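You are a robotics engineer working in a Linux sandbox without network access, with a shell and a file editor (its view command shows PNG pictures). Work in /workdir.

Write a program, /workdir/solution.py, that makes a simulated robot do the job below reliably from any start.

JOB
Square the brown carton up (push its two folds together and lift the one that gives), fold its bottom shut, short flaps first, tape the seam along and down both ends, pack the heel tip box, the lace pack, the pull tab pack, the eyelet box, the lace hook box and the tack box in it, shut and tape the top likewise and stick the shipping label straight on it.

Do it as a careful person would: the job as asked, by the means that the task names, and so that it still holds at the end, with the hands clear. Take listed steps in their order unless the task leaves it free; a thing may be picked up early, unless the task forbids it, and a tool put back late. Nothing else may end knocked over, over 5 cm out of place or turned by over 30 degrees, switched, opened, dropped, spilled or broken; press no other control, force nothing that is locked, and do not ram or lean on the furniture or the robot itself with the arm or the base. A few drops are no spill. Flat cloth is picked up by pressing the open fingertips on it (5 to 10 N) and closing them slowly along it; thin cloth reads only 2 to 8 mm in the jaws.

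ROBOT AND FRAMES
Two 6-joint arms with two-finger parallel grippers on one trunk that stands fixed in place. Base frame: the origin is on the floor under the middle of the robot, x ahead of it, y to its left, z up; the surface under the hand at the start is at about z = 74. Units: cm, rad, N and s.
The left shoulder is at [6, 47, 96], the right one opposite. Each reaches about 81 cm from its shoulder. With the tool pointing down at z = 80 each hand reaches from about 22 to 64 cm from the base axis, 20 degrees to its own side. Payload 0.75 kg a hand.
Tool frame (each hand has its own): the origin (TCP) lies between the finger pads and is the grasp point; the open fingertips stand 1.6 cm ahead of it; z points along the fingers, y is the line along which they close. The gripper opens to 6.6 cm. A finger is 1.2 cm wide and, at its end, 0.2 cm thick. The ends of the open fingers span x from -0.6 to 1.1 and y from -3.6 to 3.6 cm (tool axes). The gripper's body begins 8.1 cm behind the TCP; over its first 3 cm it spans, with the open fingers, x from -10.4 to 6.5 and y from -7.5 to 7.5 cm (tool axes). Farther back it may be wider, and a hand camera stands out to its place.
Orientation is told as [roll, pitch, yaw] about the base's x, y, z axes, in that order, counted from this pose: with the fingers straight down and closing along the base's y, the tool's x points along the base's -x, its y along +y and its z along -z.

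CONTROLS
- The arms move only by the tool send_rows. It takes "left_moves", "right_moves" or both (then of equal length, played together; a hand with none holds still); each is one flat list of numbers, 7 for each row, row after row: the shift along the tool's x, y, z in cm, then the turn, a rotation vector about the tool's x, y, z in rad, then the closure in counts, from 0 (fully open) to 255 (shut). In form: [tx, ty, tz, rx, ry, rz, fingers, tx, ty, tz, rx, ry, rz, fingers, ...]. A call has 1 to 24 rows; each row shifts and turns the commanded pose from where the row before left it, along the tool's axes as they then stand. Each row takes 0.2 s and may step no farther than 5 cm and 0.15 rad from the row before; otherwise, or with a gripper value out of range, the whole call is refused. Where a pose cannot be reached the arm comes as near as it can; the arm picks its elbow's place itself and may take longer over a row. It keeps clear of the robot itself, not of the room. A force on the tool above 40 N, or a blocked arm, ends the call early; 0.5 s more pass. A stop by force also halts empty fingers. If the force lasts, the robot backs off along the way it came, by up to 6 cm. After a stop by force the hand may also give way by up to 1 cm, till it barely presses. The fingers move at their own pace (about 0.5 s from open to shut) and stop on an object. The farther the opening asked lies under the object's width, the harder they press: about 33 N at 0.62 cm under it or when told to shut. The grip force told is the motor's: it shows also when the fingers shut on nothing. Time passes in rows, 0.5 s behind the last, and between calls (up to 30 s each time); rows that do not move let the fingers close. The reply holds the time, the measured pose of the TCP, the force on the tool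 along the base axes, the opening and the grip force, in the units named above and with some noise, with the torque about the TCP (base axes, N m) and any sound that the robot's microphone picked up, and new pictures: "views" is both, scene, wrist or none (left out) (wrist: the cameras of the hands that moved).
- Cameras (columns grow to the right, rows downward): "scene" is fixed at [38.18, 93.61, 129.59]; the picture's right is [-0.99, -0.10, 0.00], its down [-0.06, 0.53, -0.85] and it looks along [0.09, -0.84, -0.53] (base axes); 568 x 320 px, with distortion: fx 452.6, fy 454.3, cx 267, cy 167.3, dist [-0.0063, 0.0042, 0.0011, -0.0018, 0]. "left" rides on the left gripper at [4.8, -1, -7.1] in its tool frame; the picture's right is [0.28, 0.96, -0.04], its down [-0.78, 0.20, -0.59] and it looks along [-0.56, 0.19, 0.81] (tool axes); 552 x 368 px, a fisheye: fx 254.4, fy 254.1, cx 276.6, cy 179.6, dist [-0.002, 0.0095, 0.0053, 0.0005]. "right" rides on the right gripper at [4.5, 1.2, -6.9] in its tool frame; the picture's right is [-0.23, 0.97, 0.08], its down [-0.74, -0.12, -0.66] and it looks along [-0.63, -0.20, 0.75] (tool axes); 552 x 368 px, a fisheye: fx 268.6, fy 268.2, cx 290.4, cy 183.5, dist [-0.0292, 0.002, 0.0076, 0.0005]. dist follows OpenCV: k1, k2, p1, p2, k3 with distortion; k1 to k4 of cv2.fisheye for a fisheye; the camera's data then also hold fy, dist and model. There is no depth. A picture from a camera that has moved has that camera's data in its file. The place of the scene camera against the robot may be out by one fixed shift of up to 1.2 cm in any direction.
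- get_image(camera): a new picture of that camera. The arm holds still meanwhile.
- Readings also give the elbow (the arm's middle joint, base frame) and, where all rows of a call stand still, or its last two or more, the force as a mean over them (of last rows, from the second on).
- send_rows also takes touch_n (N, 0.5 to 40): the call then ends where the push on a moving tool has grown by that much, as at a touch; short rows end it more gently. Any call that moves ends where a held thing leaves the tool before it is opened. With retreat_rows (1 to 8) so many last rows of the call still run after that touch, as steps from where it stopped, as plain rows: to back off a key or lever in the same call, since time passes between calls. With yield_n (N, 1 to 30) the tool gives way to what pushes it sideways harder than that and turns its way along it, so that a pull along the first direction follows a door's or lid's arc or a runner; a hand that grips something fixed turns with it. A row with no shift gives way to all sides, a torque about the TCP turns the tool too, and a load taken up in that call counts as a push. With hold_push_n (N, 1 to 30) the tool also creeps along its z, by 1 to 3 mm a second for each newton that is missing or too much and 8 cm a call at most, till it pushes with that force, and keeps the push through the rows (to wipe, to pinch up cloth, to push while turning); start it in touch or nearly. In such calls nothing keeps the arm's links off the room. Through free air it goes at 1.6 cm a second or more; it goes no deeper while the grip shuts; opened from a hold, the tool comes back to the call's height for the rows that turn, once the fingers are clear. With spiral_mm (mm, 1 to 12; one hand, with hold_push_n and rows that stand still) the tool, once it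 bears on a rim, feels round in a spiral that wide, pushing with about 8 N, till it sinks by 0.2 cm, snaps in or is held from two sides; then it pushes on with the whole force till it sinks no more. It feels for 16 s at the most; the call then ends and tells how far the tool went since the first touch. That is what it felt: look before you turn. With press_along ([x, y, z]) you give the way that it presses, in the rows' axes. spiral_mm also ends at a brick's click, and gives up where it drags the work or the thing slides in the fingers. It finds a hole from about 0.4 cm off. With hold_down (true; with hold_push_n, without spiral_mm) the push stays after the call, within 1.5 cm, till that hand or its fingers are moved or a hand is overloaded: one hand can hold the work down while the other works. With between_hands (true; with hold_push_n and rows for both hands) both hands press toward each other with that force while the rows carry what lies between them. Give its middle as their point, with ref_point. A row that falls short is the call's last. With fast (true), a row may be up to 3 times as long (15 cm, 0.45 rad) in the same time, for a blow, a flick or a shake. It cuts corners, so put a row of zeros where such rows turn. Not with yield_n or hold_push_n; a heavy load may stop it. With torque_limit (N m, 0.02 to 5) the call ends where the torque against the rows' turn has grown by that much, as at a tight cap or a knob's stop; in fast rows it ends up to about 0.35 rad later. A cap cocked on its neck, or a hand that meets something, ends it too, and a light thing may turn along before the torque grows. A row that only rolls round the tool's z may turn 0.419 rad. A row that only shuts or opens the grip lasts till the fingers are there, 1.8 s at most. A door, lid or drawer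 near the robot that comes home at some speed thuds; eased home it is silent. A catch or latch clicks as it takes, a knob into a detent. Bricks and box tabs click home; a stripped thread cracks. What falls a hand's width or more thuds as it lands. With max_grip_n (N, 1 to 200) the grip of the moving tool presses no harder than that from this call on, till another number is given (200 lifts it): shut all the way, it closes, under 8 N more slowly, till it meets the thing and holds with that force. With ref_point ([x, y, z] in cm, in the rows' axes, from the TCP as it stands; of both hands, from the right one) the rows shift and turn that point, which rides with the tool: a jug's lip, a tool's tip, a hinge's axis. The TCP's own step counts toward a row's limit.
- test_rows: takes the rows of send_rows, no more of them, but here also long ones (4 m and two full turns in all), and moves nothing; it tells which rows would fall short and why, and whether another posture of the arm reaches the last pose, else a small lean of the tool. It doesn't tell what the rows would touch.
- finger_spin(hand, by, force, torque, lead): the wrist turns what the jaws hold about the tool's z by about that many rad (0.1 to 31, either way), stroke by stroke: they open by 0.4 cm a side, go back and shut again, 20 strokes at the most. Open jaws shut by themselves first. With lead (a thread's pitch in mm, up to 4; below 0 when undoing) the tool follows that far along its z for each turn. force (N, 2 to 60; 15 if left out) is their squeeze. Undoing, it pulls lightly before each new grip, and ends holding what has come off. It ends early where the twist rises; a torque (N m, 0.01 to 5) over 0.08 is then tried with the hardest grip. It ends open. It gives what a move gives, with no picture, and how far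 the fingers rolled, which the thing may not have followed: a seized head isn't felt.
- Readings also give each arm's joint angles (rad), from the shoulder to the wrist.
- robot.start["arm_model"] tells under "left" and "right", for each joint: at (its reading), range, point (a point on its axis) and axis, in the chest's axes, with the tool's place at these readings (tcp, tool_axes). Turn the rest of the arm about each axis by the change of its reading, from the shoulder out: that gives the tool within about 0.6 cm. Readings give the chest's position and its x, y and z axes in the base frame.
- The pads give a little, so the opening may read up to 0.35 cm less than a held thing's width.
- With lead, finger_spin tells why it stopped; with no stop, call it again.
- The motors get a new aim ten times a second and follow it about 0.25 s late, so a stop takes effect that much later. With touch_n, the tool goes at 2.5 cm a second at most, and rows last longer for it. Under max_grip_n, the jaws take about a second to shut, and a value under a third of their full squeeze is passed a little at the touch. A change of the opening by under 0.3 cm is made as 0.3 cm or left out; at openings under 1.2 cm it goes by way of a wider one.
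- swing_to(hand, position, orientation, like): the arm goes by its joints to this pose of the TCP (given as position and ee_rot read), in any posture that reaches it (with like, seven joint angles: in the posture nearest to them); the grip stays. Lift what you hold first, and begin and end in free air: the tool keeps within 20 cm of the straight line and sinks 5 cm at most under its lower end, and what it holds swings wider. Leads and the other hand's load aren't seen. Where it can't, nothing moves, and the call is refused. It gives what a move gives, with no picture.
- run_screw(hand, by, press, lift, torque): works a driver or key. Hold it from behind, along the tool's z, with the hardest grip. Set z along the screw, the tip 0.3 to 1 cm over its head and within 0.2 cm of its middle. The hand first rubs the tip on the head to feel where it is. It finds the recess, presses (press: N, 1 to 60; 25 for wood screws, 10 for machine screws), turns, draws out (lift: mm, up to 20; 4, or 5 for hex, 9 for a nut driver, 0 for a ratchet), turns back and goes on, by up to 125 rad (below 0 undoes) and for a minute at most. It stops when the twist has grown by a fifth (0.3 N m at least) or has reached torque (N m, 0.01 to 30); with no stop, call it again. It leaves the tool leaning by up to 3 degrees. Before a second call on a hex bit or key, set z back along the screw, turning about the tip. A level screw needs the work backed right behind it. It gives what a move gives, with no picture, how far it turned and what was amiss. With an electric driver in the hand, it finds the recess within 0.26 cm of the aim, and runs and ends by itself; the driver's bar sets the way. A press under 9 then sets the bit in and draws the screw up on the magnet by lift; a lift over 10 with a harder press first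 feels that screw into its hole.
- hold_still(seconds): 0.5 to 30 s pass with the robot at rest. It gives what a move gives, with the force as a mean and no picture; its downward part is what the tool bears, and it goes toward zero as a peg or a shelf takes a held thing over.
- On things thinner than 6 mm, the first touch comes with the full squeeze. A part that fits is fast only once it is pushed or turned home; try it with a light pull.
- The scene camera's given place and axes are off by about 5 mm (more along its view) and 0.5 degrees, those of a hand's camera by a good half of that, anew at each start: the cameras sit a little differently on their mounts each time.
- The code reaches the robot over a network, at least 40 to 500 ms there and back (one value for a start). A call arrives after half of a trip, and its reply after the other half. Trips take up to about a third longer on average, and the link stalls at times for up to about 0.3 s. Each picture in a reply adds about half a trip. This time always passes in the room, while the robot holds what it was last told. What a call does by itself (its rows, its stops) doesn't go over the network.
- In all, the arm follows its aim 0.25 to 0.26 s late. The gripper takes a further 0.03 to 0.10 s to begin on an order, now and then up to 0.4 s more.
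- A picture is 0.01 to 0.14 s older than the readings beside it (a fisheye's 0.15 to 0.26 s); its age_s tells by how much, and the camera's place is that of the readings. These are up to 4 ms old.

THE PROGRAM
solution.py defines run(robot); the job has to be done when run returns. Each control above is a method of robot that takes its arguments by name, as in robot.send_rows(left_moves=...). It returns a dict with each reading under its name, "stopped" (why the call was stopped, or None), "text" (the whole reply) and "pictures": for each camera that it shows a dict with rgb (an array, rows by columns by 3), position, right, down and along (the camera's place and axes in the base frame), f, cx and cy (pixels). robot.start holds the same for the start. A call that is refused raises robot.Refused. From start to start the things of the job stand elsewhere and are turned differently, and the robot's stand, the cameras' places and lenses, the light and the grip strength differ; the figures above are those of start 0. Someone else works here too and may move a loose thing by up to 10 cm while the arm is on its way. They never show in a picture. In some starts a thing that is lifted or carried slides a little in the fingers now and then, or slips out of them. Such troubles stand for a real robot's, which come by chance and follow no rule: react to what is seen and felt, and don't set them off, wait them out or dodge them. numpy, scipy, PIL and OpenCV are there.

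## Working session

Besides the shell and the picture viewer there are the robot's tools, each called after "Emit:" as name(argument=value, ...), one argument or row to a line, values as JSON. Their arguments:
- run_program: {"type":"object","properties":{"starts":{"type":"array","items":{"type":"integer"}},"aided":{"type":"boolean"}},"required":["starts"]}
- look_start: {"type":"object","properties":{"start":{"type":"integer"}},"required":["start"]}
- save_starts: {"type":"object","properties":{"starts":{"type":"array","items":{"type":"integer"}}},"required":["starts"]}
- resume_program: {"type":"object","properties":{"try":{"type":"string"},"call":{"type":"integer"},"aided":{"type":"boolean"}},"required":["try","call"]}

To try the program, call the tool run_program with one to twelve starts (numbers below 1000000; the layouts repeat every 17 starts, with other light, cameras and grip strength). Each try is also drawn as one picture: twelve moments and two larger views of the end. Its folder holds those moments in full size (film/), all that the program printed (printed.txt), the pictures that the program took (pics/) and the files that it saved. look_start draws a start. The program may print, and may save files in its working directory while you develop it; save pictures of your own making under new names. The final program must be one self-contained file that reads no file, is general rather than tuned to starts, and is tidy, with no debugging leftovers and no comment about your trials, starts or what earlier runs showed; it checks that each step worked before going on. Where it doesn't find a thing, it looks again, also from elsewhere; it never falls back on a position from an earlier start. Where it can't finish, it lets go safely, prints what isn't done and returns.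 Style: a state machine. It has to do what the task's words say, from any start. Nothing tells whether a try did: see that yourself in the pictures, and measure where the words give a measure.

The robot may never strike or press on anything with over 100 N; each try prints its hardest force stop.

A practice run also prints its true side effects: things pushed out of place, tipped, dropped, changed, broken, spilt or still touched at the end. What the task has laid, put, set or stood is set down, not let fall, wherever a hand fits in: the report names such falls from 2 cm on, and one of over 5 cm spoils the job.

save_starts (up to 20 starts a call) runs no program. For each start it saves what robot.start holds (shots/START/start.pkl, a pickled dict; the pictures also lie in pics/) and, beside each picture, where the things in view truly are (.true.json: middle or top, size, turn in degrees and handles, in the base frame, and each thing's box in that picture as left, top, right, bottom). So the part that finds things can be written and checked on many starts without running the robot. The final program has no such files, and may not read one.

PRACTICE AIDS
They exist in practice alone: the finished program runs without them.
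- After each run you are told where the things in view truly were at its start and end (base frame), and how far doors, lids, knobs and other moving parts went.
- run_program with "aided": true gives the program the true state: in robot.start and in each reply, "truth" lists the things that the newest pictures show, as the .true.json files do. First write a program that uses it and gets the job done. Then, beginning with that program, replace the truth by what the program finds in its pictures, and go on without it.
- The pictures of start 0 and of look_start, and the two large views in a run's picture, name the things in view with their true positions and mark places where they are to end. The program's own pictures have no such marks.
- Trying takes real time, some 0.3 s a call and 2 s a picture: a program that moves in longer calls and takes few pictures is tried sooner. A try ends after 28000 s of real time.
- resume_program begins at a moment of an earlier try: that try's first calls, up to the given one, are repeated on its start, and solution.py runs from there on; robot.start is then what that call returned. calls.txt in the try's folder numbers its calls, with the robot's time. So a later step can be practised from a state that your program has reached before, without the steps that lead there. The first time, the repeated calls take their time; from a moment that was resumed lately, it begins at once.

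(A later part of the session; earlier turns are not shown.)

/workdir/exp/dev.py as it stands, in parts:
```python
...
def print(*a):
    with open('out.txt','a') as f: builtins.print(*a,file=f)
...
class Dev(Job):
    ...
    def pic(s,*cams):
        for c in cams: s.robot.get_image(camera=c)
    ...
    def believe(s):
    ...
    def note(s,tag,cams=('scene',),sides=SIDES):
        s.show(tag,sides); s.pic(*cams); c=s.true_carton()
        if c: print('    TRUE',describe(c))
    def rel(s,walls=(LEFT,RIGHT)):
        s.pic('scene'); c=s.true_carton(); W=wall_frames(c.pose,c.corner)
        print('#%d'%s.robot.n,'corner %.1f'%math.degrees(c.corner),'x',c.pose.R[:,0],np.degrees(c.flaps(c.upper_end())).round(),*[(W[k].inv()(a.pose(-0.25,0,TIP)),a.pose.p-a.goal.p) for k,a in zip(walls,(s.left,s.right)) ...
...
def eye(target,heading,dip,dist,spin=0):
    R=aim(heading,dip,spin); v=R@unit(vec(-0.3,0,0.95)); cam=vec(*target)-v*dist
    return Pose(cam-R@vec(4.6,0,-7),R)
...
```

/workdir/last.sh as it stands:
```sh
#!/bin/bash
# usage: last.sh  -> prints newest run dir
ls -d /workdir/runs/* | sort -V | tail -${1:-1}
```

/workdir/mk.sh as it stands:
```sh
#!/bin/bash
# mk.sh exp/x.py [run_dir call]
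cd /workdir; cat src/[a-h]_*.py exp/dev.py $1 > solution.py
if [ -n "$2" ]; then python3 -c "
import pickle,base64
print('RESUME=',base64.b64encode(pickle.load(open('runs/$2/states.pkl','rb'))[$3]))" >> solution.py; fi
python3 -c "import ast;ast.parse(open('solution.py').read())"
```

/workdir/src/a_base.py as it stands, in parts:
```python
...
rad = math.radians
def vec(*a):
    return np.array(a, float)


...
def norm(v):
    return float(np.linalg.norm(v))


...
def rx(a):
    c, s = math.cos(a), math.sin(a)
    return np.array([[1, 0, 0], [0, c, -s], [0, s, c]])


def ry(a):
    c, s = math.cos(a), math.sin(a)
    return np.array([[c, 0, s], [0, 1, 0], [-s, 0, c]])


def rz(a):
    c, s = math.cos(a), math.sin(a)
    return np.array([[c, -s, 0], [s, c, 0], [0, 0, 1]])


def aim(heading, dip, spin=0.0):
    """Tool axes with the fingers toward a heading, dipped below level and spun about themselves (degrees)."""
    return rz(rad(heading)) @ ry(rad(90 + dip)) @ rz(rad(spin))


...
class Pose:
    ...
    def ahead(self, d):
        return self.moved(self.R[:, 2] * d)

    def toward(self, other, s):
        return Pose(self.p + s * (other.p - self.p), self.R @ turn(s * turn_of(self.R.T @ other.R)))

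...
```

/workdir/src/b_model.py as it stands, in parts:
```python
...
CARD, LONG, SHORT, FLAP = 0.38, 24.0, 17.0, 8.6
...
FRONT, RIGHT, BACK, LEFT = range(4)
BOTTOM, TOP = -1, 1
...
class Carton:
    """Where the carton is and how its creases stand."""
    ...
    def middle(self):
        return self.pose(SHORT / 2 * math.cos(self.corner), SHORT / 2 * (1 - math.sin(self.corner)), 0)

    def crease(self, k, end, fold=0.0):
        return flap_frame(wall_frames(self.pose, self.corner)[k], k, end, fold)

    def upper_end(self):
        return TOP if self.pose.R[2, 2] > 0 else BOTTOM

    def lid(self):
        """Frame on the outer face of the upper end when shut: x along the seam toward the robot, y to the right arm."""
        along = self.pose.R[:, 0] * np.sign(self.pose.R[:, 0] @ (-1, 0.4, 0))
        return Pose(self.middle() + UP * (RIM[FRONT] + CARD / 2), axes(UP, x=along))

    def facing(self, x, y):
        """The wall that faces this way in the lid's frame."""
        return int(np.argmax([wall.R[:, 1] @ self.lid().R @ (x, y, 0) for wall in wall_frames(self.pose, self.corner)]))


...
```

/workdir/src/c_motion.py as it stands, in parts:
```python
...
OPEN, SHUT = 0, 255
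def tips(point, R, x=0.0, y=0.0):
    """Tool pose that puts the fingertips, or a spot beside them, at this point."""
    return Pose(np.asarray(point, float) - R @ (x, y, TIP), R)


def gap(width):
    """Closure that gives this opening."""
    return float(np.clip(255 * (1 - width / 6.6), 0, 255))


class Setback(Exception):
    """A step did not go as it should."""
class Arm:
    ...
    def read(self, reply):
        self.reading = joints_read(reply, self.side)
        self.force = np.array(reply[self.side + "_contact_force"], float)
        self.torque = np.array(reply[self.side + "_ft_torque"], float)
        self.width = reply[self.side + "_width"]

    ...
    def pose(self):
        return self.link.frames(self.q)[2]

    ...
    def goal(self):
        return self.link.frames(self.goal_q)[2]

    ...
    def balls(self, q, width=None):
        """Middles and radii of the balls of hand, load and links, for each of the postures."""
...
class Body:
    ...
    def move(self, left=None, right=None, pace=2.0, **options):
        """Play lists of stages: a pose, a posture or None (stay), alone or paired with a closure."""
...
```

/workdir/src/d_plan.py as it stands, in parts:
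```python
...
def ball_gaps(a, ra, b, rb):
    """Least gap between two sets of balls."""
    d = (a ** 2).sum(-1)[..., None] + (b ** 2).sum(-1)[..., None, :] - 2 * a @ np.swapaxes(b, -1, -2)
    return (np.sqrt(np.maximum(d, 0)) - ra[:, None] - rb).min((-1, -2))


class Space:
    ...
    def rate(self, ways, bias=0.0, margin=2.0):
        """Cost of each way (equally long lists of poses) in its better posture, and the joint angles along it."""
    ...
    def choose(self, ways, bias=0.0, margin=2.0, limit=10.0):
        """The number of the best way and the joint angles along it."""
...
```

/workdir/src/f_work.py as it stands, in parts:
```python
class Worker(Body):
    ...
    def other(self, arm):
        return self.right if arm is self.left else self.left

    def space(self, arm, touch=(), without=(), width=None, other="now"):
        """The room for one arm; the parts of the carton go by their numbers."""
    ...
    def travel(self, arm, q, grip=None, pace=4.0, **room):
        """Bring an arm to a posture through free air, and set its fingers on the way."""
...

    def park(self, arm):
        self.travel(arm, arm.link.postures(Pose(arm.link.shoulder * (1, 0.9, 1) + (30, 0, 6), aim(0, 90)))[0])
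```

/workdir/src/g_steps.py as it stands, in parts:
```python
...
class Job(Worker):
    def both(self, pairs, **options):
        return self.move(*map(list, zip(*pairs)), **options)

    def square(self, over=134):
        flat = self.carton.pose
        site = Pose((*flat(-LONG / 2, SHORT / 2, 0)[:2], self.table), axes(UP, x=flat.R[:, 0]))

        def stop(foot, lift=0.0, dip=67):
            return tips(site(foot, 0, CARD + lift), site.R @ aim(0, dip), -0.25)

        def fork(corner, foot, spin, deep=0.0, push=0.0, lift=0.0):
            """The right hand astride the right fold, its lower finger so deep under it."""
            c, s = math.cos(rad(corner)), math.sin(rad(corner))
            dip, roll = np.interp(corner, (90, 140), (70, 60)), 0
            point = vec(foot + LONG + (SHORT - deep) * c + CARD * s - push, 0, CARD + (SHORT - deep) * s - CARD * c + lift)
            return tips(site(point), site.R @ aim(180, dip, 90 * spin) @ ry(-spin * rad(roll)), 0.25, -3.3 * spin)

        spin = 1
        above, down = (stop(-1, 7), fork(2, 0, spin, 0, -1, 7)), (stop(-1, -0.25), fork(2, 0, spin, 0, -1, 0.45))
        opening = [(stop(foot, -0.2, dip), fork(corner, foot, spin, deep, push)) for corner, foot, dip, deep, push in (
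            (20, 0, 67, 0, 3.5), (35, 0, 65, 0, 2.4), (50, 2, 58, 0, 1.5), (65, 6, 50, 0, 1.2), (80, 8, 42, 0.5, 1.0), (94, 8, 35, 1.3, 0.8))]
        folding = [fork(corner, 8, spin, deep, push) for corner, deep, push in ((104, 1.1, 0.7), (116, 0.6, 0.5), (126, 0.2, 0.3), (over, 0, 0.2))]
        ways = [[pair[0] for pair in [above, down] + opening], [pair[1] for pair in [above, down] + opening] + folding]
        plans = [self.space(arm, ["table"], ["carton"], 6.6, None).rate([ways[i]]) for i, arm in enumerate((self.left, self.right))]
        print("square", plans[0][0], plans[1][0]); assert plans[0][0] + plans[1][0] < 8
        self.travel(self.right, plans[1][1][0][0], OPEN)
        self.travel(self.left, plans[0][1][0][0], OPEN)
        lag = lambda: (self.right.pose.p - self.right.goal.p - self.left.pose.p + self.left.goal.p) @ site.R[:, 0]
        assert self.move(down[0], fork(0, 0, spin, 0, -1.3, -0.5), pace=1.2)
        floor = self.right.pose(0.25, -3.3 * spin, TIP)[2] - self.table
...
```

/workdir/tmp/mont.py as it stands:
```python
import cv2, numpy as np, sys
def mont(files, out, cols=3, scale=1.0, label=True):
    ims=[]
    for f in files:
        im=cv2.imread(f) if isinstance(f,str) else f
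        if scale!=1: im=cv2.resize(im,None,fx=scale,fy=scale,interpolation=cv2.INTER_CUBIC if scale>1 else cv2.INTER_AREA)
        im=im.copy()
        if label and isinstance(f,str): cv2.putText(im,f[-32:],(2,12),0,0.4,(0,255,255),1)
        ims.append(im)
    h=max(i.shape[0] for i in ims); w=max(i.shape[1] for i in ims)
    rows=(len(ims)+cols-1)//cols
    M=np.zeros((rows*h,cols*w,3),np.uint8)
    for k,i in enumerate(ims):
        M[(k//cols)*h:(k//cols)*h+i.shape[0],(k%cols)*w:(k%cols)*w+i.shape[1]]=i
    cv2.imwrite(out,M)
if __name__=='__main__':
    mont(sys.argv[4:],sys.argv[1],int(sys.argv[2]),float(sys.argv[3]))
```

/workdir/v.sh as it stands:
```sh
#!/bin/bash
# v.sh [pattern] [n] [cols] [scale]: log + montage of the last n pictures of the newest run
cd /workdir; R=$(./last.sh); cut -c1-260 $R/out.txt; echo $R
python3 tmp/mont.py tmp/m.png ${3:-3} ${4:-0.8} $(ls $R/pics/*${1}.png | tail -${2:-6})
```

View /workdir/start0/pics/000_scene.png

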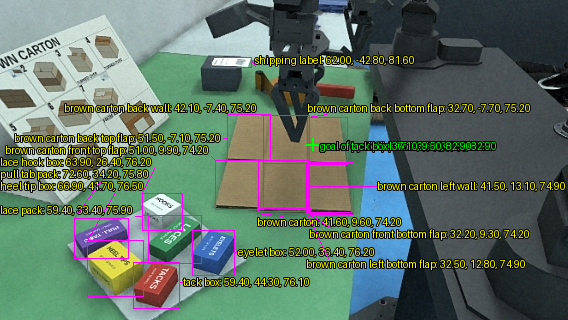

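```bash
cd /workdir; cat runs/034_start0/out.txt | cut -c1-250; ls runs/034_start0 runs/034_start0/film; cat runs/036_start0/out.txt | cut -c1-250; cat shots/0/pics/*scene*.true.json | head -c 6000
```

```text
stand [0.06] [0.26]
#23 corner 80.2 x [ 0.04 -1.   -0.  ] (array([5.41, 1.69, 0.07]), array([0.09, 0.  , 0.23])) (array([ 4.89,  1.58, -0.23]), array([-0.25,  0.07,  0.02]))
#25 corner 81.0 x [ 0.04 -1.    0.  ] (array([5.36, 0.28, 0.05]), array([0.05, 0.02, 0.28])) (array([ 4.7 ,  0.32, -0.24]), array([-0.25, -0.02, -0.1 ]))
#27 corner 89.5 x [ 0.05 -1.   -0.  ] (array([5.42, 0.31, 0.16]), array([0.13, 0.19, 0.24])) (array([ 4.63,  0.3 , -0.35]), array([-0.24, -0.14, -0.22]))
#29 corner 98.6 x [ 0.05 -1.   -0.  ] (array([4.63, 0.37, 0.09]), array([0.06, 0.26, 0.15])) (array([ 4.93,  0.23, -0.31]), array([-0.22, -0.04,  0.05]))
#31 corner 116.7 x [ 0.03 -1.   -0.09] (array([ 0.92,  0.43, -0.3 ]), array([ 0.11,  0.32, -0.5 ])) (array([ 5.4 ,  0.3 , -0.25]), array([-0.07, -0.07,  0.04]))
#33 corner 133.6 x [ 0.01 -0.96 -0.3 ] (array([ 1.86,  0.4 , -0.45]), array([ 0.14,  0.43, -0.38])) (array([ 6.24,  0.6 , -0.19]), array([ 0.04, -0.33,  0.01]))
#35 corner 135.0 x [ 0.02 -0.92 -0.39] (array([ 1.93,  0.45, -0.49]), array([ 0.44,  0.93, -0.16])) (array([ 7.11,  0.54, -0.12]), array([ 0.56, -1.08, -0.2 ]))
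#35 held l tip[42.9 10.5 89.6] e[ 0.44  0.93 -0.16] er[ 0.2 -0.4  0.7] F[-12.  18.   7.] w6.6
#35 held r tip[43.8 -9.5 89. ] e[ 0.56 -1.08 -0.2 ] er[-0.9  0.1 -1.2] F[-10. -17.   5.] w6.6
    TRUE mid[43.6 -0.4 87.1] x[ 0.02 -0.92 -0.39] z[ 1.    0.03 -0.02] corner 135.0 flaps[0 0 0 0 0 0 0 0]
#37 tipped l tip[43.  10.4 90.4] e[0.56 0.78 0.16] er[-0.2 -0.2  1.2] F[-12.  11.   5.] w6.6
#37 tipped r tip[43.2 -9.  90.3] e[ 0.43 -0.61  0.08] er[ 0.1 -0.2 -1. ] F[-10. -11.   7.] w6.6
    TRUE mid[40.2 -0.4 90.3] x[-0.41 -0.91  0.04] z[-0.06 -0.02 -1.  ] corner 135.0 flaps[0 0 0 0 0 0 0 0]
#39 stood l tip[40.  17.7 92.6] e[-0.02  0.1  -0.12] er[ 0.   0.3 -0.2] F[ 12.  -4. -10.] w6.6
#39 stood r tip[ 45.  -16.5  92.5] e[-0.02 -0.01 -0.26] er[-0.   0.3 -0.1] F[12.  4. -9.] w6.6
    TRUE mid[39.6  0.8 87.8] x[-0.27 -0.96  0.  ] z[ 0. -0. -1.] corner 100.5 flaps[0 0 0 0 0 0 0 0]
#42 parked l tip[ 36.3  42.3 100.5] e[0.3  0.06 0.09] er[-0.3 -0.3  0.2] F[ 2. -2. -9.] w6.6
#42 parked r tip[ 35.8 -42.5 100.4] e[-0.24 -0.16  0.01] er[ 0.  -0.2  0.2] F[12.  1.  4.] w6.6
    TRUE mid[39.6  0.8 87.8] x[-0.27 -0.96  0.  ] z[ 0. -0. -1.] corner 100.5 flaps[0 0 0 0 0 0 0 0]
runs/034_start0:
calls.pkl
calls.txt
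film
film.png
out.txt
pics
pics.pkl
printed.txt
solution.py
states.pkl

runs/034_start0/film:
00_34s.png
01_38s.png
02_47s.png
03_48s.png
04_49s.png
05_52s.png
06_54s.png
07_55s.png
08_60s.png
09_65s.png
10_72s.png
11_72s.png
#47 corner 100.5 x [-0.27 -0.96 -0.  ] [ 0.  0.  0. -0.] (array([-0.04,  1.82, -9.95]), array([ 0.01, -0.  ,  0.06])) (array([ 0.04,  1.92, -9.6 ]), array([ 0.04, -0.09, -0.31]))
#49 corner 100.4 x [-0.27 -0.96 -0.  ] [0. 3. 0. 3.] (array([-0.12,  0.81, -9.85]), array([ 0.13,  0.25, -0.05])) (array([-0.  ,  0.66, -9.7 ]), array([-0.02, -0.14, -0.22]))
#51 corner 100.4 x [-0.32 -0.95 -0.  ] [0. 8. 0. 7.] (array([ 0.89,  0.36, -9.86]), array([ 0.2 ,  0.31, -0.02])) (array([ 0.94,  0.3 , -9.53]), array([-0.  , -0.18, -0.37]))
#53 corner 103.5 x [-0.41 -0.91 -0.  ] [-0. 10. -0. 10.] (array([ 1.99,  0.11, -9.91]), array([0.33, 0.5 , 0.11])) (array([ 3.08,  0.16, -9.42]), array([-0.08, -0.35, -0.39]))
#55 corner 122.0 x [-0.64 -0.77 -0.  ] [-4. 10. -4. 11.] (array([ 5.28,  0.27, -9.55]), array([0.69, 0.78, 0.22])) (array([ 5.42,  0.41, -9.09]), array([-0.15, -0.32, -0.23]))
#57 corner 135.0 x [-0.86 -0.5  -0.  ] [-0.  3. -1.  3.] (array([ 5.11,  0.84, -8.85]), array([1.09, 0.89, 0.72])) (array([12.1 ,  0.21, -8.65]), array([ 0.12, -0.24,  0.52]))
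#59 up l tip[ 43.1  17.6 109.1] e[-0.02  0.12 -0.41] er[0.3 0.2 0.2] F[-0. -1. -8.] w6.6
#59 up r tip[ 36.2 -15.7 109.4] e[ 0.04  0.08 -0.17] er[ 0.1  0.1 -0.3] F[ 1.  1. -7.] w6.6
    TRUE mid[35.5 -1.3 87.8] x[-0.71 -0.7   0.  ] z[ 0. -0. -1.] corner 96.3 flaps[ 0  1 -1  0  0  0  0  0]
    TRUE mid[35.5 -1.3 87.8] x[-0.71 -0.7  -0.  ] z[ 0. -0. -1.] corner 96.3 flaps[ 0  1 -1  0  0  0  0  0]
{"time_s": 0.0, "things": [{"name": "brown carton", "centre": [41.6, 9.6, 74.2], "size": [24.0, 10.1, 0.4], "yaw": -88.0, "tilt": 0, "foot_top_z": [74.0, 74.4], "box": [257, 208, 310, 213]}, {"name": "heel tip box", "centre": [66.9, 41.7, 76.5], "size": [7.4, 5.3, 3.7], "yaw": 143.0, "tilt": 0, "foot_top_z": [74.6, 78.3], "box": [87, 240, 143, 296]}, {"name": "brown carton inside", "top": [37.1, 9.5, 82.9], "size": [22.8, 15.8], "yaw": -88.0}, {"name": "lace pack", "centre": [59.4, 33.4, 75.9], "size": [8.9, 4.2, 2.6], "yaw": 64.0, "tilt": 0, "foot_top_z": [74.6, 77.3], "box": [148, 215, 201, 263]}, {"name": "pull tab pack", "centre": [72.6, 34.2, 75.8], "size": [7.9, 4.2, 2.3], "yaw": 44.0, "tilt": 0, "foot_top_z": [74.6, 76.9], "box": [74, 218, 128, 258]}, {"name": "eyelet box", "centre": [52.0, 36.4, 76.2], "size": [6.4, 4.8, 3.2], "yaw": 74.0, "tilt": 0, "foot_top_z": [74.6, 77.8], "box": [192, 230, 234, 275]}, {"name": "lace hook box", "centre": [63.9, 26.4, 76.2], "size": [5.8, 4.8, 3.2], "yaw": 145.0, "tilt": 0, "foot_top_z": [74.6, 77.8], "box": [142, 193, 182, 230]}, {"name": "tack box", "centre": [59.4, 44.3, 76.1], "size": [5.8, 4.2, 3.0], "yaw": 78.0, "tilt": 0, "foot_top_z": [74.6, 77.6], "box": [133, 262, 179, 308]}, {"name": "shipping label", "centre": [62.0, -42.8, 81.6], "size": [7.6, 11.4, 0.0], "yaw": -89.0, "tilt": 0, "foot_top_z": [81.5, 81.6], "box": [211, 57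, 251, 67]}, {"name": "brown carton back bottom flap", "centre": [32.7, -7.7, 75.2], "handles": [[29.4, -11.7, 75.2]], "moves": "turns", "axis": [0.03, -1.0, 0.0], "pivot": [37.0, -7.5, 75.2], "now": 0.0, "shut_open": [90.0, 0.0], "box": [307, 117, 347, 164]}, {"name": "brown carton front bottom flap", "centre": [32.2, 9.3, 74.2], "handles": [[28.6, 13.1, 74.2]], "moves": "turns", "axis": [-0.03, 1.0, 0.0], "pivot": [36.5, 9.4, 74.2], "now": 0.0, "shut_open": [90.0, 0.0], "box": [309, 162, 353, 214]}, {"name": "brown carton left bottom flap", "centre": [32.5, 12.8, 74.9], "handles": [[29.1, 10.0, 75.0]], "moves": "turns", "axis": [0.03, -1.0, 0.03], "pivot": [36.8, 13.0, 74.9], "now": 0.0, "shut_open": [90.0, 0.0], "box": [306, 163, 351, 212]}, {"name": "brown carton back wall", "centre": [42.1, -7.4, 75.2], "moves": "turns", "axis": [-1.0, -0.03, 0.0], "pivot": [42.5, -19.4, 75.0], "now": 178.0, "shut_open": [90.0, 0.0], "box": [263, 115, 309, 163]}, {"name": "brown carton left wall", "centre": [41.5, 13.1, 74.9], "moves": "turns", "axis": [-1.0, -0.03, 0.0], "pivot": [41.7, 4.6, 75.0], "now": 2.0, "shut_open": [90.0, 0.0], "box": [258, 160, 308, 211]}, {"name": "brown carton back top flap", "centre": [51.5, -7.1, 75.2], "handles": [[55.0, -7.0, 75.2]], "moves": "turns", "axis": [-0.03, 1.0, 0.0], "pivot": [47.2, -7.2, 75.2], "now": 0.0, "shut_open": [90.0, 0.0], "box": [227, 114, 270, 160]}, {"name": "brown carton front top flap", "centre": [51.0, 9.9, 74.2], "handles": [[54.4, 10.0, 74.2]], "moves": "turns", "axis": [0.03, -1.0, 0.0], "pivot": [46.7, 9.7, 74.2], "now": 0.0, "shut_open": [90.0, 0.0], "box": [215, 160, 263, 209]}]}
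```

```bash
cd /workdir; python3 - <<'E'
s=open('src/f_work.py').read()
s=s.replace('''    def park(self, arm):''','''    def both(self, pairs, **options):
        return self.move(*map(list, zip(*pairs)), **options)

    def plan_both(self, ways, bias=0.0, limit=12.0, **room):
        """The number of the best of these ways for both hands, and the two postures in which it begins."""
        rated = [self.space(arm, other=None, **room).rate([[pair[i] for pair in way] for way in ways])
                 for i, arm in enumerate(self.arms.values())]
        cost = rated[0][0] + rated[1][0] + bias
        for i in np.flatnonzero(cost < limit):
            apart = ball_gaps(*self.left.balls(rated[0][1][i], room.get("width")),
                              *self.right.balls(rated[1][1][i], room.get("width"))).min()
            cost[i] += max(2.5 - apart, 0) ** 2 + 20 * max(0.5 - apart, 0)
        best = int(cost.argmin())
        self.cost = cost[best]
        if self.cost > limit:
            raise Setback("the hands have no room to work")
        return best, (rated[0][1][best][0], rated[1][1][best][0])

    def travel_both(self, postures, grip=None):
        """Bring both arms to their postures, first the one that finds the other out of its way."""
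        goals = dict(zip(self.arms.values(), postures))
        room = lambda arm: ball_gaps(*arm.balls(goals[arm]), *self.other(arm).balls(self.other(arm).goal_q))
        first = max(goals, key=room)
        if room(first) < 2:
            self.park(self.other(first))
        for arm in (first, self.other(first)):
            self.travel(arm, goals[arm], grip)

    def park(self, arm):''')
open('src/f_work.py','w').write(s)
s=open('src/g_steps.py').read()
s=s.replace('''    def both(self, pairs, **options):
        return self.move(*map(list, zip(*pairs)), **options)

''','')
open('src/g_steps.py','w').write(s)
E
cat > exp/f2.py <<'E'
def standing(middle,yaw,end):
    return Carton(Pose(middle,rz(yaw)@(np.eye(3) if end==TOP else rx(math.pi))),math.pi/2)
def main(d):
    d.pic('scene'); d.believe(); c0=d.carton; end=c0.upper_end()
    c1=standing(vec(44,0,c0.middle()[2]),rad(-90),end)
    def pinch(c,k,tilt,spin,back=0):
        f=c.crease(k,end)
        return f*tips((0,0,FLAP-3),ry(math.pi+rad(tilt))@rz(rad(spin))).ahead(-back)
    opts=[(t,s1,s2) for t in(0,15,30) for s1 in(0,180) for s2 in(0,180)]
    ways=[[(pinch(c,LEFT,t,s1,b),pinch(c,RIGHT,-t,s2,b)) for c,b in((c0,6),(c0,0),(c1,0),(c1,6))] for t,s1,s2 in opts]
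    i,q=d.plan_both(ways,touch=['carton'],width=4); w=ways[i]; print(opts[i],d.cost)
    d.travel_both(q,gap(4)); d.both(w[1:2],pace=1.5); d.both([((None,SHUT),(None,SHUT))]*2); d.note('pinched')
    d.both(w[2:3],pace=.5); d.note('moved')
    d.both([((None,gap(4)),(None,gap(4)))]*2+w[3:]); d.note('let go'); d.believe(); c0=d.carton
    def on(k,fold,dip,off=0.0,r=6,spin=180):
        out=c0.crease(k,end).R[:,1]
        return tips(c0.crease(k,end,rad(fold))(0,CARD/2+off,r),aim(math.degrees(math.atan2(-out[1],-out[0])),dip,spin),0.75)
    way=lambda k:[on(k,0,40,4),on(k,0,40,1)]+[on(k,f,np.interp(f,(0,130),(40,85))) for f in (15,30,50,75,95,110,125,140)]
    W=list(zip(way(LEFT),way(RIGHT)))
    i,q=d.plan_both([W],touch=['carton'],without=[4,5,6,7],width=6.6); d.travel_both(q,OPEN)
    for p in W[1:]:
        ok=d.both([p],pace=1); d.rel()
        if not ok or norm(d.left.pose.p-d.left.goal.p)>1.5: break
    d.robot.hold_still(seconds=12); d.note('held')
    d.move(d.left.goal.ahead(-16),d.right.goal.ahead(-16)); d.note('up',('scene','left'))
    d.robot.hold_still(seconds=5); d.note('wait',sides=[])
E
./mk.sh exp/f2.py 034_start0 42
```

```text
(no output)
```

Emit:
resume_program(
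  try="034_start0",
  call=42,
  aided=true,
)

```text
start 0: the program ran to its end; ended at 127 s after 37 calls; force stops 0; side effects: none; picture: runs/037_start0/film.png
truly, at the start (base frame, cm): brown carton middle [41.6, 9.6, 74.2], turned -88.0 degrees; heel tip box middle [66.9, 41.7, 76.5], turned 143.0 degrees; brown carton inside top [37.1, 9.5, 82.9], turned -88.0 degrees; lace pack middle [59.4, 33.4, 75.9], turned 64.0 degrees; pull tab pack middle [72.6, 34.2, 75.8], turned 44.0 degrees; eyelet box middle [52.0, 36.4, 76.2], turned 74.0 degrees; lace hook box middle [63.9, 26.4, 76.2], turned 145.0 degrees; tack box middle [59.4, 44.3, 76.1], turned 78.0 degrees; shipping label middle [62.0, -42.8, 81.6], turned -89.0 degrees; brown carton back bottom flap middle [32.7, -7.7, 75.2], turned to 0.0 degrees (shut 90.0, open 0.0); brown carton front bottom flap middle [32.2, 9.3, 74.2], turned to 0.0 degrees (shut 90.0, open 0.0); brown carton left bottom flap middle [32.5, 12.8, 74.9], turned to 0.0 degrees (shut 90.0, open 0.0); brown carton back wall middle [42.1, -7.4, 75.2], turned to 178.0 degrees (shut 90.0, open 0.0); brown carton left wall middle [41.5, 13.1, 74.9], turned to 2.0 degrees (shut 90.0, open 0.0); brown carton back top flap middle [51.5, -7.1, 75.2], turned to 0.0 degrees (shut 90.0, open 0.0); brown carton front top flap middle [51.0, 9.9, 74.2], turned to 0.0 degrees (shut 90.0, open 0.0)
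truly, at the end (base frame, cm): brown carton middle [34.3, 0.0, 87.7], turned -90.0 degrees; heel tip box middle [66.9, 41.7, 76.5], turned 143.0 degrees; brown carton inside top [42.9, 0.0, 92.1], turned -90.0 degrees; lace pack middle [59.4, 33.4, 75.9], turned 64.0 degrees; pull tab pack middle [72.6, 34.2, 75.8], turned 44.0 degrees; eyelet box middle [52.0, 36.4, 76.2], turned 74.0 degrees; lace hook box middle [63.9, 26.4, 76.2], turned 145.0 degrees; tack box middle [59.4, 44.3, 76.1], turned 78.0 degrees; shipping label middle [62.0, -42.8, 81.6], turned -89.0 degrees; brown carton right bottom flap middle [43.0, -7.9, 92.8], turned to 83.9 degrees (shut 90.0, open 0.0); brown carton left bottom flap middle [43.0, 7.9, 92.7], turned to 85.6 degrees (shut 90.0, open 0.0); brown carton back bottom flap middle [51.6, 0.1, 97.1], turned to 0.1 degrees (shut 90.0, open 0.0); brown carton front bottom flap middle [34.3, 0.0, 97.1], turned to 0.4 degrees (shut 90.0, open 0.0); brown carton right wall middle [43.0, -12.2, 87.7], turned to 90.1 degrees (shut 90.0, open 0.0); brown carton left wall middle [42.9, 12.2, 87.7], turned to 90.1 degrees (shut 90.0, open 0.0); brown carton back wall middle [51.6, 0.1, 87.7], turned to 89.9 degrees (shut 90.0, open 0.0)
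truly, parts that move: brown carton back bottom flap turns from 90 (shut) to 0 (open) degrees: 0 at the start, 0 to 0.1 on the way, 0.1 at the end; brown carton front bottom flap turns from 90 (shut) to 0 (open) degrees: 0 at the start, 0 to 0.4 on the way, 0.4 at the end; brown carton left bottom flap turns from 90 (shut) to 0 (open) degrees: 0 at the start, -0.1 to 140.7 on the way, 85.6 at the end; brown carton back wall turns from 90 (shut) to 0 (open) degrees: 178 at the start, 79.4 to 178 on the way, 89.9 at the end; brown carton left wall turns from 90 (shut) to 0 (open) degrees: 2 at the start, 2 to 100.6 on the way, 90.1 at the end; brown carton back top flap turns from 90 (shut) to 0 (open) degrees: 0 at the start, 0 to 0 on the way, 0 at the end; brown carton front top flap turns from 90 (shut) to 0 (open) degrees: 0 at the start, 0 to 0 on the way, 0 at the end; brown carton right bottom flap turns from 90 (shut) to 0 (open) degrees: 0 at the start, 0 to 138.3 on the way, 83.9 at the end
```

```bash
cd /workdir; ./v.sh "" 16 4 0.6
```

```text
(0, 0, 180) 2.2760898263973353
#47 pinched l tip[43.1 12.5 98. ] e[ 0.15 -0.1  -0.11] er[ 0.6 -0.1 -0. ] F[ 20. -17.   6.] w0.22
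#47 pinched r tip[ 36.4 -10.9  97.9] e[ 0.02 -0.02 -0.15] er[-0.3 -0.2  0.3] F[6. 7. 3.] w0.25
    TRUE mid[39.6  0.7 87.8] x[-0.27 -0.96 -0.  ] z[ 0.  0. -1.] corner 100.6 flaps[0 2 0 2 0 0 0 0]
#49 moved l tip[44.1 12.4 98.3] e[0.06 0.19 0.18] er[ 0.1 -0.2 -0. ] F[-19.  15.  -7.] w0.22
#49 moved r tip[ 43.9 -12.2  98.1] e[-0.08  0.02 -0.03] er[ 0.2 -0.3  0.3] F[-17. -15.  -2.] w0.25
    TRUE mid[44.   0.1 88. ] x[ 0.   -1.   -0.01] z[ 0.    0.01 -1.  ] corner 90.3 flaps[0 0 0 0 0 0 0 0]
#51 let go l tip[ 44.1  12.4 104.3] e[0.14 0.16 0.21] er[ 0.1 -0.3  0.4] F[-20.  18. -12.] w4.03
#51 let go r tip[ 44.1 -12.2 104.2] e[0.07 0.01 0.08] er[ 0.3 -0.4  0.3] F[-19. -17. -11.] w4.03
    TRUE mid[44.   0.1 87.8] x[-0. -1. -0.] z[-0.  0. -1.] corner 90.1 flaps[0 0 0 0 0 0 0 0]
#56 corner 90.1 x [-0. -1. -0.] [ 0.  0.  0. -0.] (array([ -0.08,   1.92, -10.08]), array([0.08, 0.09, 0.16])) (array([ -0.11,   1.86, -10.  ]), array([-0.11, -0.03,  0.08]))
#58 corner 90.1 x [-0. -1.  0.] [ 0. 13.  0. 11.] (array([-0.35,  0.  , -9.96]), array([0.32, 0.57, 0.14])) (array([ 0.22, -0.3 , -9.63]), array([ 0.2 , -0.45, -0.19]))
#60 corner 90.1 x [-0. -1. -0.] [ 0. 26.  0. 24.] (array([-0.45, -1.32, -9.71]), array([0.38, 0.65, 0.37])) (array([ 0.26, -1.62, -9.4 ]), array([ 0.19, -0.56,  0.06]))
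#62 corner 90.1 x [-0. -1.  0.] [ 0. 45.  0. 44.] (array([-0.44, -3.18, -8.65]), array([0.31, 0.37, 0.49])) (array([ 0.29, -3.23, -8.41]), array([ 0.17, -0.51,  0.26]))
#64 corner 90.1 x [-0. -1. -0.] [ 0. 70.  0. 67.] (array([-0.39, -4.49, -6.76]), array([0.26, 0.25, 0.75])) (array([ 0.31, -4.6 , -6.5 ]), array([ 0.18, -0.35,  0.48]))
#66 corner 90.0 x [-0. -1. -0.] [ 0. 90.  0. 87.] (array([-0.3 , -4.98, -4.98]), array([ 0.16, -0.  ,  0.92])) (array([ 0.23, -5.05, -4.77]), array([ 0.11, -0.1 ,  0.71]))
#68 corner 90.1 x [ 0. -1. -0.] [  0. 106.   0. 103.] (array([-0.37, -4.83, -3.42]), array([ 0.04, -0.1 ,  0.82])) (array([ 0.21, -4.96, -3.29]), array([-0.09,  0.19,  0.69]))
#70 corner 90.2 x [ 0. -1. -0.] [  0. 122.   0. 121.] (array([-0.33, -4.34, -1.99]), array([ 0.  , -0.3 ,  0.71])) (array([ 0.22, -4.35, -2.05]), array([-0.11,  0.27,  0.77]))
#72 corner 90.2 x [ 0. -1. -0.] [  0. 138.   0. 140.] (array([-0.2 , -3.43, -0.58]), array([-0.21, -0.41,  0.45])) (array([ 0.12, -3.52, -0.88]), array([-0.29,  0.46,  0.75]))
#73 held l tip[43.9  8.6 88.4] e[-0.21 -0.41  0.45] er[-0.8 -0.2 -0.1] F[ 5. -9.  6.] w6.6
#73 held r tip[43.8 -8.3 88.7] e[-0.29  0.46  0.75] er[ 1.3 -0.2  0. ] F[2. 6. 6.] w6.6
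    TRUE mid[43.6  0.1 87.8] x[ 0. -1. -0.] z[ 0.  0. -1.] corner 90.2 flaps[  0 138   0 141   0   0   0   0]
#75 up l tip[ 44.3  10.5 104.2] e[0.22 0.09 0.3 ] er[ 0.  -0.2  0.2] F[-20.  18. -12.] w6.6
#75 up r tip[ 44.  -10.1 103.9] e[-0.02  0.05  0.01] er[ 0.2 -0.2 -0. ] F[-20. -16. -11.] w6.6
    TRUE mid[43.7  0.  87.8] x[ 0. -1.  0.] z[ 0. -0. -1.] corner 90.1 flaps[ 0 84  0 86  0  0  0  0]
    TRUE mid[43.7  0.  87.8] x[ 0. -1.  0.] z[ 0. -0. -1.] corner 90.1 flaps[ 0 84  0 86  0  0  0  0]
/workdir/runs/037_start0
```

View /workdir/tmp/m.png

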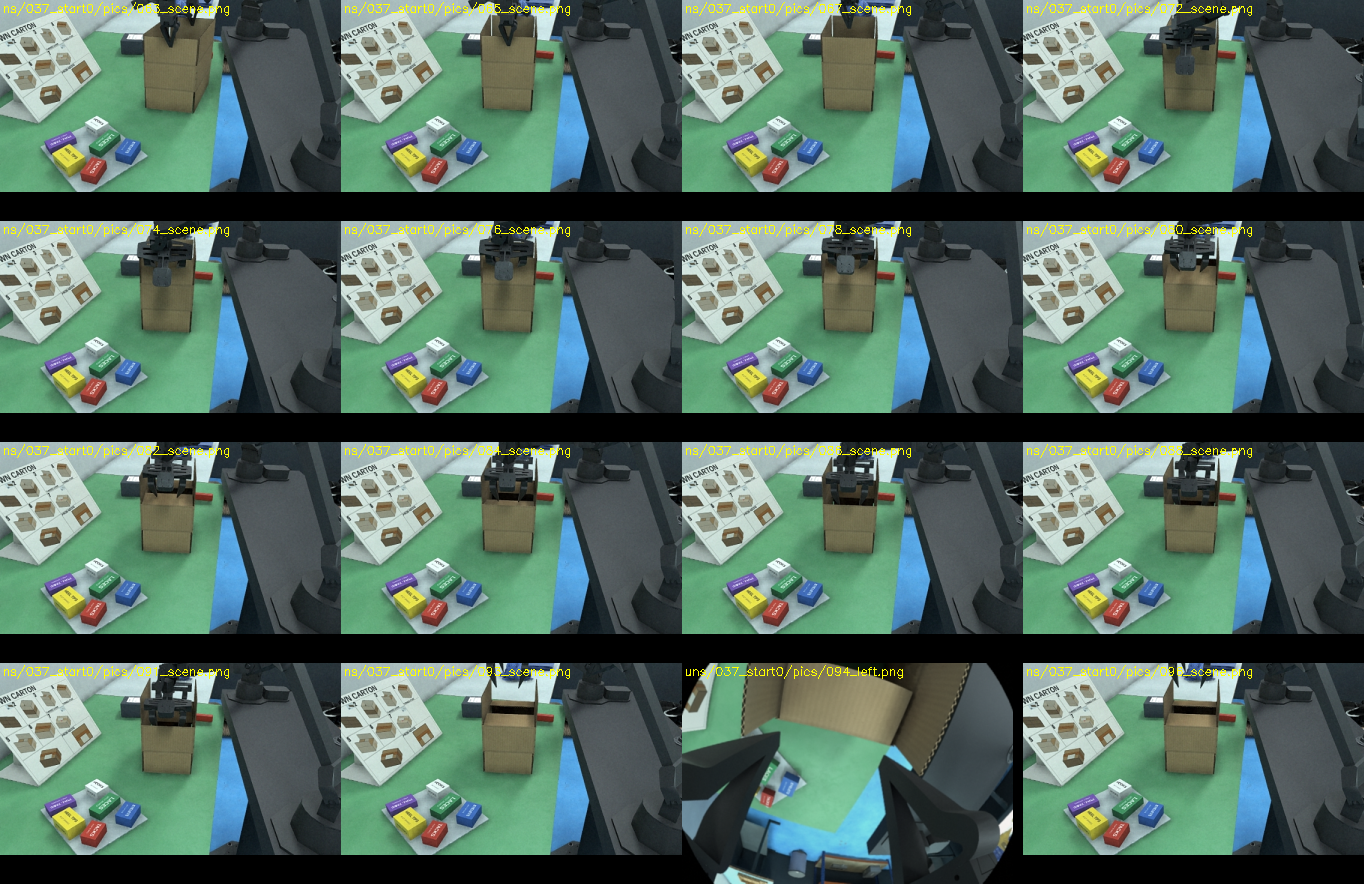

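```bash
cd /workdir; cat exp/g2.py; cat >> exp/dev.py <<'E'
def standing(middle,yaw,end,folds=np.zeros(8)):
    return Carton(Pose(middle,rz(yaw)@(np.eye(3) if end==TOP else rx(math.pi))),math.pi/2,folds)
E
cat > exp/f3.py <<'E'
def main(d):
    d.pic('scene'); d.believe(); c0=d.carton; end=c0.upper_end()
    c1=standing(vec(45,2,c0.middle()[2]),rad(-20),end)
    def pinch(c,k,tilt,spin,back=0):
        return c.crease(k,end)*tips((0,0,FLAP-3.5),ry(math.pi+rad(tilt))@rz(rad(spin))).ahead(-back)
    opts=[(t,s) for t in(-30,-15,0,15,30) for s in(0,180)]
    mid=lambda s:Carton(c0.pose.toward(c1.pose,s),c0.corner)
    ways=[[pinch(mid(f),FRONT,t,s,b) for f,b in((0,6),(0,0),(.25,0),(.5,0),(.75,0),(1,0),(1,6))] for t,s in opts]
    d.park(d.left)
    i,q=d.space(d.right,['carton'],width=4).choose(ways); w=ways[i]; print(opts[i])
    d.travel(d.right,q[0],gap(4)); d.move(right=[w[1],(None,SHUT),None,None]+w[2:-1]+[None,(None,gap(4)),None,w[-1]],pace=1.2); d.note('turned',sides=[]); d.believe()
    c=d.carton; lid=c.lid(); kl,kr=c.facing(0,-1),c.facing(0,1)
    def on(k,fold,dip,along,r,spin,off=0.0,head=0,y=0):
        f=c.crease(k,end,rad(fold)); out=c.crease(k,end).R[:,1]
        return tips(f(0,CARD/2+off,r)+lid.R[:,0]*along,aim(math.degrees(math.atan2(-out[1],-out[0]))+head,dip,spin),0.25,y)
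    opts=[(a,b) for a in(1,-1) for b in(0,180)]
    def pair(fl,fr,a,b,off=0):
        return on(kl,fl,np.interp(fl,(0,60,97),(35,55,90)),3,5.3,90*a,off,y=-3.3*a),on(kr,fr,np.interp(fr,(0,90),(25,42)),0,5.3,b,off)
    ways=[[pair(0,0,a,b,4),pair(0,0,a,b,1)]+[pair(fl,fr,a,b) for fl,fr in((15,15),(30,30),(45,45),(60,62),(68,82),(75,96),(86,97),(97,97))] for a,b in opts]
    i,q=d.plan_both(ways,touch=['carton'],without=[4,5,6,7],width=6.6); w=ways[i]; print(opts[i],d.cost); d.travel_both(q,OPEN)
    for p in w[1:]:
        ok=d.both([p],pace=1); d.rel((kl,kr))
        if not ok or norm(d.left.pose.p-d.left.goal.p)>1.8: break
    d.robot.hold_still(seconds=5); d.note('held')
    d.move(right=d.right.goal.ahead(-12)); d.note('up',('scene','left','right'))
E
./mk.sh exp/f3.py 037_start0 79
```

```text
def chk(d,H,tag):
    g=d.fresh.get('red tape gun')
    if g:
        G=(d.right.pose*H.inv()).inv(); print('  GUN',tag,G(vec(*g['centre'])+d.shift)-(-14.13,5.05,0),G(vec(*g['handles'][0])+d.shift)-(-23.5,3.3,0),g['yaw'],g['tilt'])
    for n,t in d.fresh.items():
        if 'tape' in n and 'gun' not in n: print(t)
def main(d):
    d.jgo(right=eye((44,-35,77),20,70,24)); d.pic('right')
    g=d.T['red tape gun']; G=Pose(vec(*g['centre'])+d.shift,rz(rad(g['yaw'])))*Pose((14.13,-5.05,0))
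    H=tips((-18,3.3,-1.9),aim(0,60)); d.v['H']=(H.p,H.R); d.v['G']=(G.p,G.R)
    d.jgo(right=(G*H).moved(UP*7))
    d.go(right=G*H,pace=1,tag='down')
    d.go(right=[(None,255),None],tag='shut')
    d.pic('right'); chk(d,H,'shut')
    d.go(right=(G*H).moved(UP*15),pace=1,tag='up')
    d.pic('right'); chk(d,H,'up')
    d.jgo(right=gunpose((52,-10,86),180,20)*H.inv(),left=tips((45,2,80),aim(-90,50)),tag='over',pace=2)
    d.pic('right'); chk(d,H,'upright')
    d.go(left=tips((45,2,74.8),aim(-90,50)),right=gunpose((52,-10,78),180,20)*H.inv(),pace=1,tag='near')
    d.pic('left'); chk(d,H,'near')
    d.go(right=gunpose((52,-10,76.0),180,20)*H.inv(),pace=0.5,tag='press')
    d.pic('left'); chk(d,H,'press')
    d.go(right=gunpose((44,-10,76.0),180,20)*H.inv(),pace=0.7,tag='roll')
    d.pic('left'); chk(d,H,'roll')
    d.go(right=gunpose((38,-10,76.0),180,20)*H.inv(),pace=0.7,tag='roll')
    d.pic('left','right','scene'); chk(d,H,'roll')
    d.go(right=gunpose((36,-10,80.0),180,20)*H.inv(),pace=0.7,tag='lift')
    d.pic('left'); chk(d,H,'lift')
    d.go(right=gunpose((36,-10,80.0),180,-30)*H.inv(),pace=0.7,tag='tilt')
    d.pic('left'); chk(d,H,'tilt'); d.truth()
```

Emit:
resume_program(
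  try="037_start0",
  call=79,
  aided=true,
)

```text
start 0: the program ran to its end; ended at 130 s after 2 calls; force stops 0; side effects: none; picture: runs/038_start0/film.png
truly, at the start (base frame, cm): brown carton middle [41.6, 9.6, 74.2], turned -88.0 degrees; heel tip box middle [66.9, 41.7, 76.5], turned 143.0 degrees; brown carton inside top [37.1, 9.5, 82.9], turned -88.0 degrees; lace pack middle [59.4, 33.4, 75.9], turned 64.0 degrees; pull tab pack middle [72.6, 34.2, 75.8], turned 44.0 degrees; eyelet box middle [52.0, 36.4, 76.2], turned 74.0 degrees; lace hook box middle [63.9, 26.4, 76.2], turned 145.0 degrees; tack box middle [59.4, 44.3, 76.1], turned 78.0 degrees; shipping label middle [62.0, -42.8, 81.6], turned -89.0 degrees; brown carton back bottom flap middle [32.7, -7.7, 75.2], turned to 0.0 degrees (shut 90.0, open 0.0); brown carton front bottom flap middle [32.2, 9.3, 74.2], turned to 0.0 degrees (shut 90.0, open 0.0); brown carton left bottom flap middle [32.5, 12.8, 74.9], turned to 0.0 degrees (shut 90.0, open 0.0); brown carton back wall middle [42.1, -7.4, 75.2], turned to 178.0 degrees (shut 90.0, open 0.0); brown carton left wall middle [41.5, 13.1, 74.9], turned to 2.0 degrees (shut 90.0, open 0.0); brown carton back top flap middle [51.5, -7.1, 75.2], turned to 0.0 degrees (shut 90.0, open 0.0); brown carton front top flap middle [51.0, 9.9, 74.2], turned to 0.0 degrees (shut 90.0, open 0.0)
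truly, at the end (base frame, cm): brown carton middle [34.3, 0.0, 87.7], turned -90.0 degrees; heel tip box middle [66.9, 41.7, 76.5], turned 143.0 degrees; brown carton inside top [42.9, 0.0, 92.1], turned -90.0 degrees; lace pack middle [59.4, 33.4, 75.9], turned 64.0 degrees; pull tab pack middle [72.6, 34.2, 75.8], turned 44.0 degrees; eyelet box middle [52.0, 36.4, 76.2], turned 74.0 degrees; lace hook box middle [63.9, 26.4, 76.2], turned 145.0 degrees; tack box middle [59.4, 44.3, 76.1], turned 78.0 degrees; shipping label middle [62.0, -42.8, 81.6], turned -89.0 degrees; brown carton right bottom flap middle [43.0, -7.9, 92.8], turned to 83.9 degrees (shut 90.0, open 0.0); brown carton back bottom flap middle [51.6, 0.1, 97.1], turned to 0.1 degrees (shut 90.0, open 0.0); brown carton front bottom flap middle [34.3, 0.0, 97.1], turned to 0.4 degrees (shut 90.0, open 0.0); brown carton right wall middle [43.0, -12.2, 87.7], turned to 90.1 degrees (shut 90.0, open 0.0); brown carton back wall middle [51.6, 0.1, 87.7], turned to 89.9 degrees (shut 90.0, open 0.0); brown carton left bottom flap middle [43.0, 7.9, 92.7], turned to 85.6 degrees (shut 90.0, open 0.0); brown carton left wall middle [42.9, 12.2, 87.7], turned to 90.1 degrees (shut 90.0, open 0.0)
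truly, parts that move: brown carton back bottom flap turns from 90 (shut) to 0 (open) degrees: 0 at the start, 0 to 0.1 on the way, 0.1 at the end; brown carton front bottom flap turns from 90 (shut) to 0 (open) degrees: 0 at the start, 0 to 0.4 on the way, 0.4 at the end; brown carton left bottom flap turns from 90 (shut) to 0 (open) degrees: 0 at the start, -0.1 to 140.7 on the way, 85.6 at the end; brown carton back wall turns from 90 (shut) to 0 (open) degrees: 178 at the start, 79.4 to 178 on the way, 89.9 at the end; brown carton left wall turns from 90 (shut) to 0 (open) degrees: 2 at the start, 2 to 100.6 on the way, 90.1 at the end; brown carton back top flap turns from 90 (shut) to 0 (open) degrees: 0 at the start, 0 to 0 on the way, 0 at the end; brown carton front top flap turns from 90 (shut) to 0 (open) degrees: 0 at the start, 0 to 0 on the way, 0 at the end; brown carton right bottom flap turns from 90 (shut) to 0 (open) degrees: 0 at the start, 0 to 138.3 on the way, 83.9 at the end
```

```bash
cd /workdir; ./v.sh "" 12 4 0.6
```

```text
Traceback (most recent call last):
  File "solution.py", line 952, in run
    try: main(d)
         ~~~~^^^
  File "solution.py", line 967, in main
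    i,q=d.space(d.right,['carton'],width=4).choose(ways); w=ways[i]; print(opts[i])
        ~~~~~~~~~~~~~~~~~~~~~~~~~~~~~~~~~~~~~~~~~~^^^^^^
  File "solution.py", line 622, in choose
    raise Setback("the %s hand has no room to work" % self.arm.side)
<run_path>.Setback: the right hand has no room to work

/workdir/runs/038_start0
```

View /workdir/tmp/m.png

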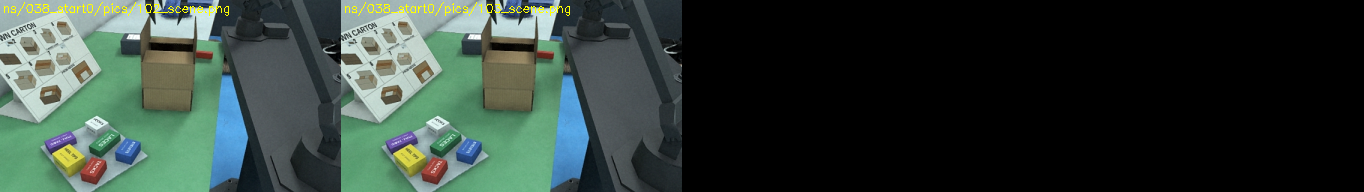

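```bash
cd /workdir; cat > dry.py <<'E'
import sys,os,pickle,runpy,numpy as np,time
os.makedirs('/workdir/tmp/dry',exist_ok=True); os.chdir('/workdir/tmp/dry')
if os.path.exists('out.txt'): os.remove('out.txt')
G={}; exec(compile(open('/workdir/solution.py').read(),'/workdir/solution.py','exec'),G)
class Fake:
    class Refused(Exception): pass
    start={}
    def __getattr__(s,name):
        def call(**k):
            r=dict(D.reply); r.update(stopped=None,text='',pictures={},truth=None)
            for side,a in D.arms.items():
                r[side+'_joint angles']=list(np.insert(a.goal_q-a.offsets,2,0)); r[side+'_width']=round(max(6.6*(1-a.grip/255),getattr(a,'dry_width',0)),2)
            return r
        return call
D=G['Dev'](Fake()); D.show=D.note=D.rel=D.pic=lambda *a,**k:None; D._dry=True
t=time.time()
try: G['main'](D)
except Exception:
    import traceback; print(traceback.format_exc()[-700:])
print(open('out.txt').read() if os.path.exists('out.txt') else '', 'dry %.1fs'%(time.time()-t))
E
sed -i 's/i,q=d.space(d.right,\[.carton.\],width=4).choose(ways)/print(d.space(d.right,without=["carton"],width=4).rate(ways)[0]); i,q=d.space(d.right,without=["carton"],width=4).choose(ways)/; s/d.note(.turned.,sides=\[\]); d.believe()/d.carton=c1; d.note("turned",sides=[]); d.believe()/' exp/f3.py; sed -i 's/c1=standing(vec(45,2,c0.middle()\[2\]),rad(-20),end)/c1=standing(vec(45,2,c0.middle()[2]),rad(-20),end,c0.folds)/' exp/f3.py; ./mk.sh exp/f3.py 037_start0 79; python3 dry.py
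```

```text
^^^^^^^^^^^^^^^^^
  File "/workdir/solution.py", line 519, in move
    return self.play(tracks, options)
           ~~~~~~~~~^^^^^^^^^^^^^^^^^
  File "/workdir/solution.py", line 536, in play
    self.take(self.robot.send_rows(**moves, **options))
              ~~~~~~~~~~~~~~~~~~~~^^^^^^^^^^^^^^^^^^^^
  File "/workdir/solution.py", line 864, in call
    if s.before: s.before()
                 ~~~~~~~~^^
  File "/workdir/solution.py", line 892, in snap
    s._states[s.robot.n]=zlib.compress(pickle.dumps(enc(st)))
                                       ~~~~~~~~~~~~^^^^^^^^^
_pickle.PicklingError: Can't pickle <function <lambda> at 0x7f1594d74680>: attribute lookup <lambda> on __main__ failed

 dry 0.0s
```

```bash
cd /workdir; sed -i "s/^D=G\['Dev'\](Fake()); D.show=D.note=D.rel=D.pic=lambda \*a,\*\*k:None; D._dry=True/C=G['Dev']; C.show=C.note=C.rel=C.pic=C.snap=lambda *a,**k:None; D=C(Fake()); D._dry=True/; s/print(traceback.format_exc()\[-700:\])/print('\\\\n'.join(l[:150] for l in traceback.format_exc().split('\\\\n') if l.strip(' ~^'))[-600:])/" dry.py; python3 dry.py
```

```text
Traceback (most recent call last):
  File "/workdir/dry.py", line 17, in <module>
    try: G['main'](D)
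  File "/workdir/solution.py", line 967, in main
    print(d.space(d.right,without=["carton"],width=4).rate(ways)[0]); i,q=d.space(d.right,without=["carton"],width=4).choose(ways); w=ways[i]; print(o
  File "/workdir/solution.py", line 622, in choose
    raise Setback("the %s hand has no room to work" % self.arm.side)
Setback: the right hand has no room to work
[inf inf inf inf inf inf inf inf inf inf]
 dry 0.0s
```

```bash
cd /workdir; python3 - <<'E'
s=open('exp/f3.py').read()
a=s.index("    def pinch"); b=s.index("d.carton=c1")
s=s[:a]+'''    def pinch(c,k,along,tilt,spin,back=0):
        return c.crease(k,end)*tips((along,0,FLAP-3.5+back),ry(math.pi+rad(tilt))@rz(rad(spin)))
    opts=[(k,a,t,s) for k in(FRONT,BACK) for a in(-8,0,8) for t in(-45,-30,-15,0,15,30,45) for s in(0,180)]
    mid=lambda s:Carton(c0.pose.toward(c1.pose,s),c0.corner)
    ways=[[pinch(mid(f),*o,b) for f,b in((0,6),(0,0),(.25,0),(.5,0),(.75,0),(1,0),(1,6))] for o in opts]
    d.park(d.right)
    i,q=d.space(d.left,without=['carton'],width=4).choose(ways,[(o[2]/60)**2 for o in opts]); w=ways[i]; print(opts[i])
    d.travel(d.left,q[0],gap(4)); d.move(left=[w[1],(None,SHUT),None,None]+w[2:-1]+[None,(None,gap(4)),None,w[-1]],pace=1.2); '''+s[b:]
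open('exp/f3.py','w').write(s)
E
./mk.sh exp/f3.py 037_start0 79; python3 dry.py
```

```text
Traceback (most recent call last):
  File "/workdir/dry.py", line 17, in <module>
    try: G['main'](D)
  File "/workdir/solution.py", line 977, in main
    i,q=d.plan_both(ways,touch=['carton'],without=[4,5,6,7],width=6.6); w=ways[i]; print(opts[i],d.cost); d.travel_both(q,OPEN)
  File "/workdir/solution.py", line 730, in plan_both
    raise Setback("the hands have no room to work")
Setback: the hands have no room to work
(0, 8, 30, 180)
 dry 0.2s
```

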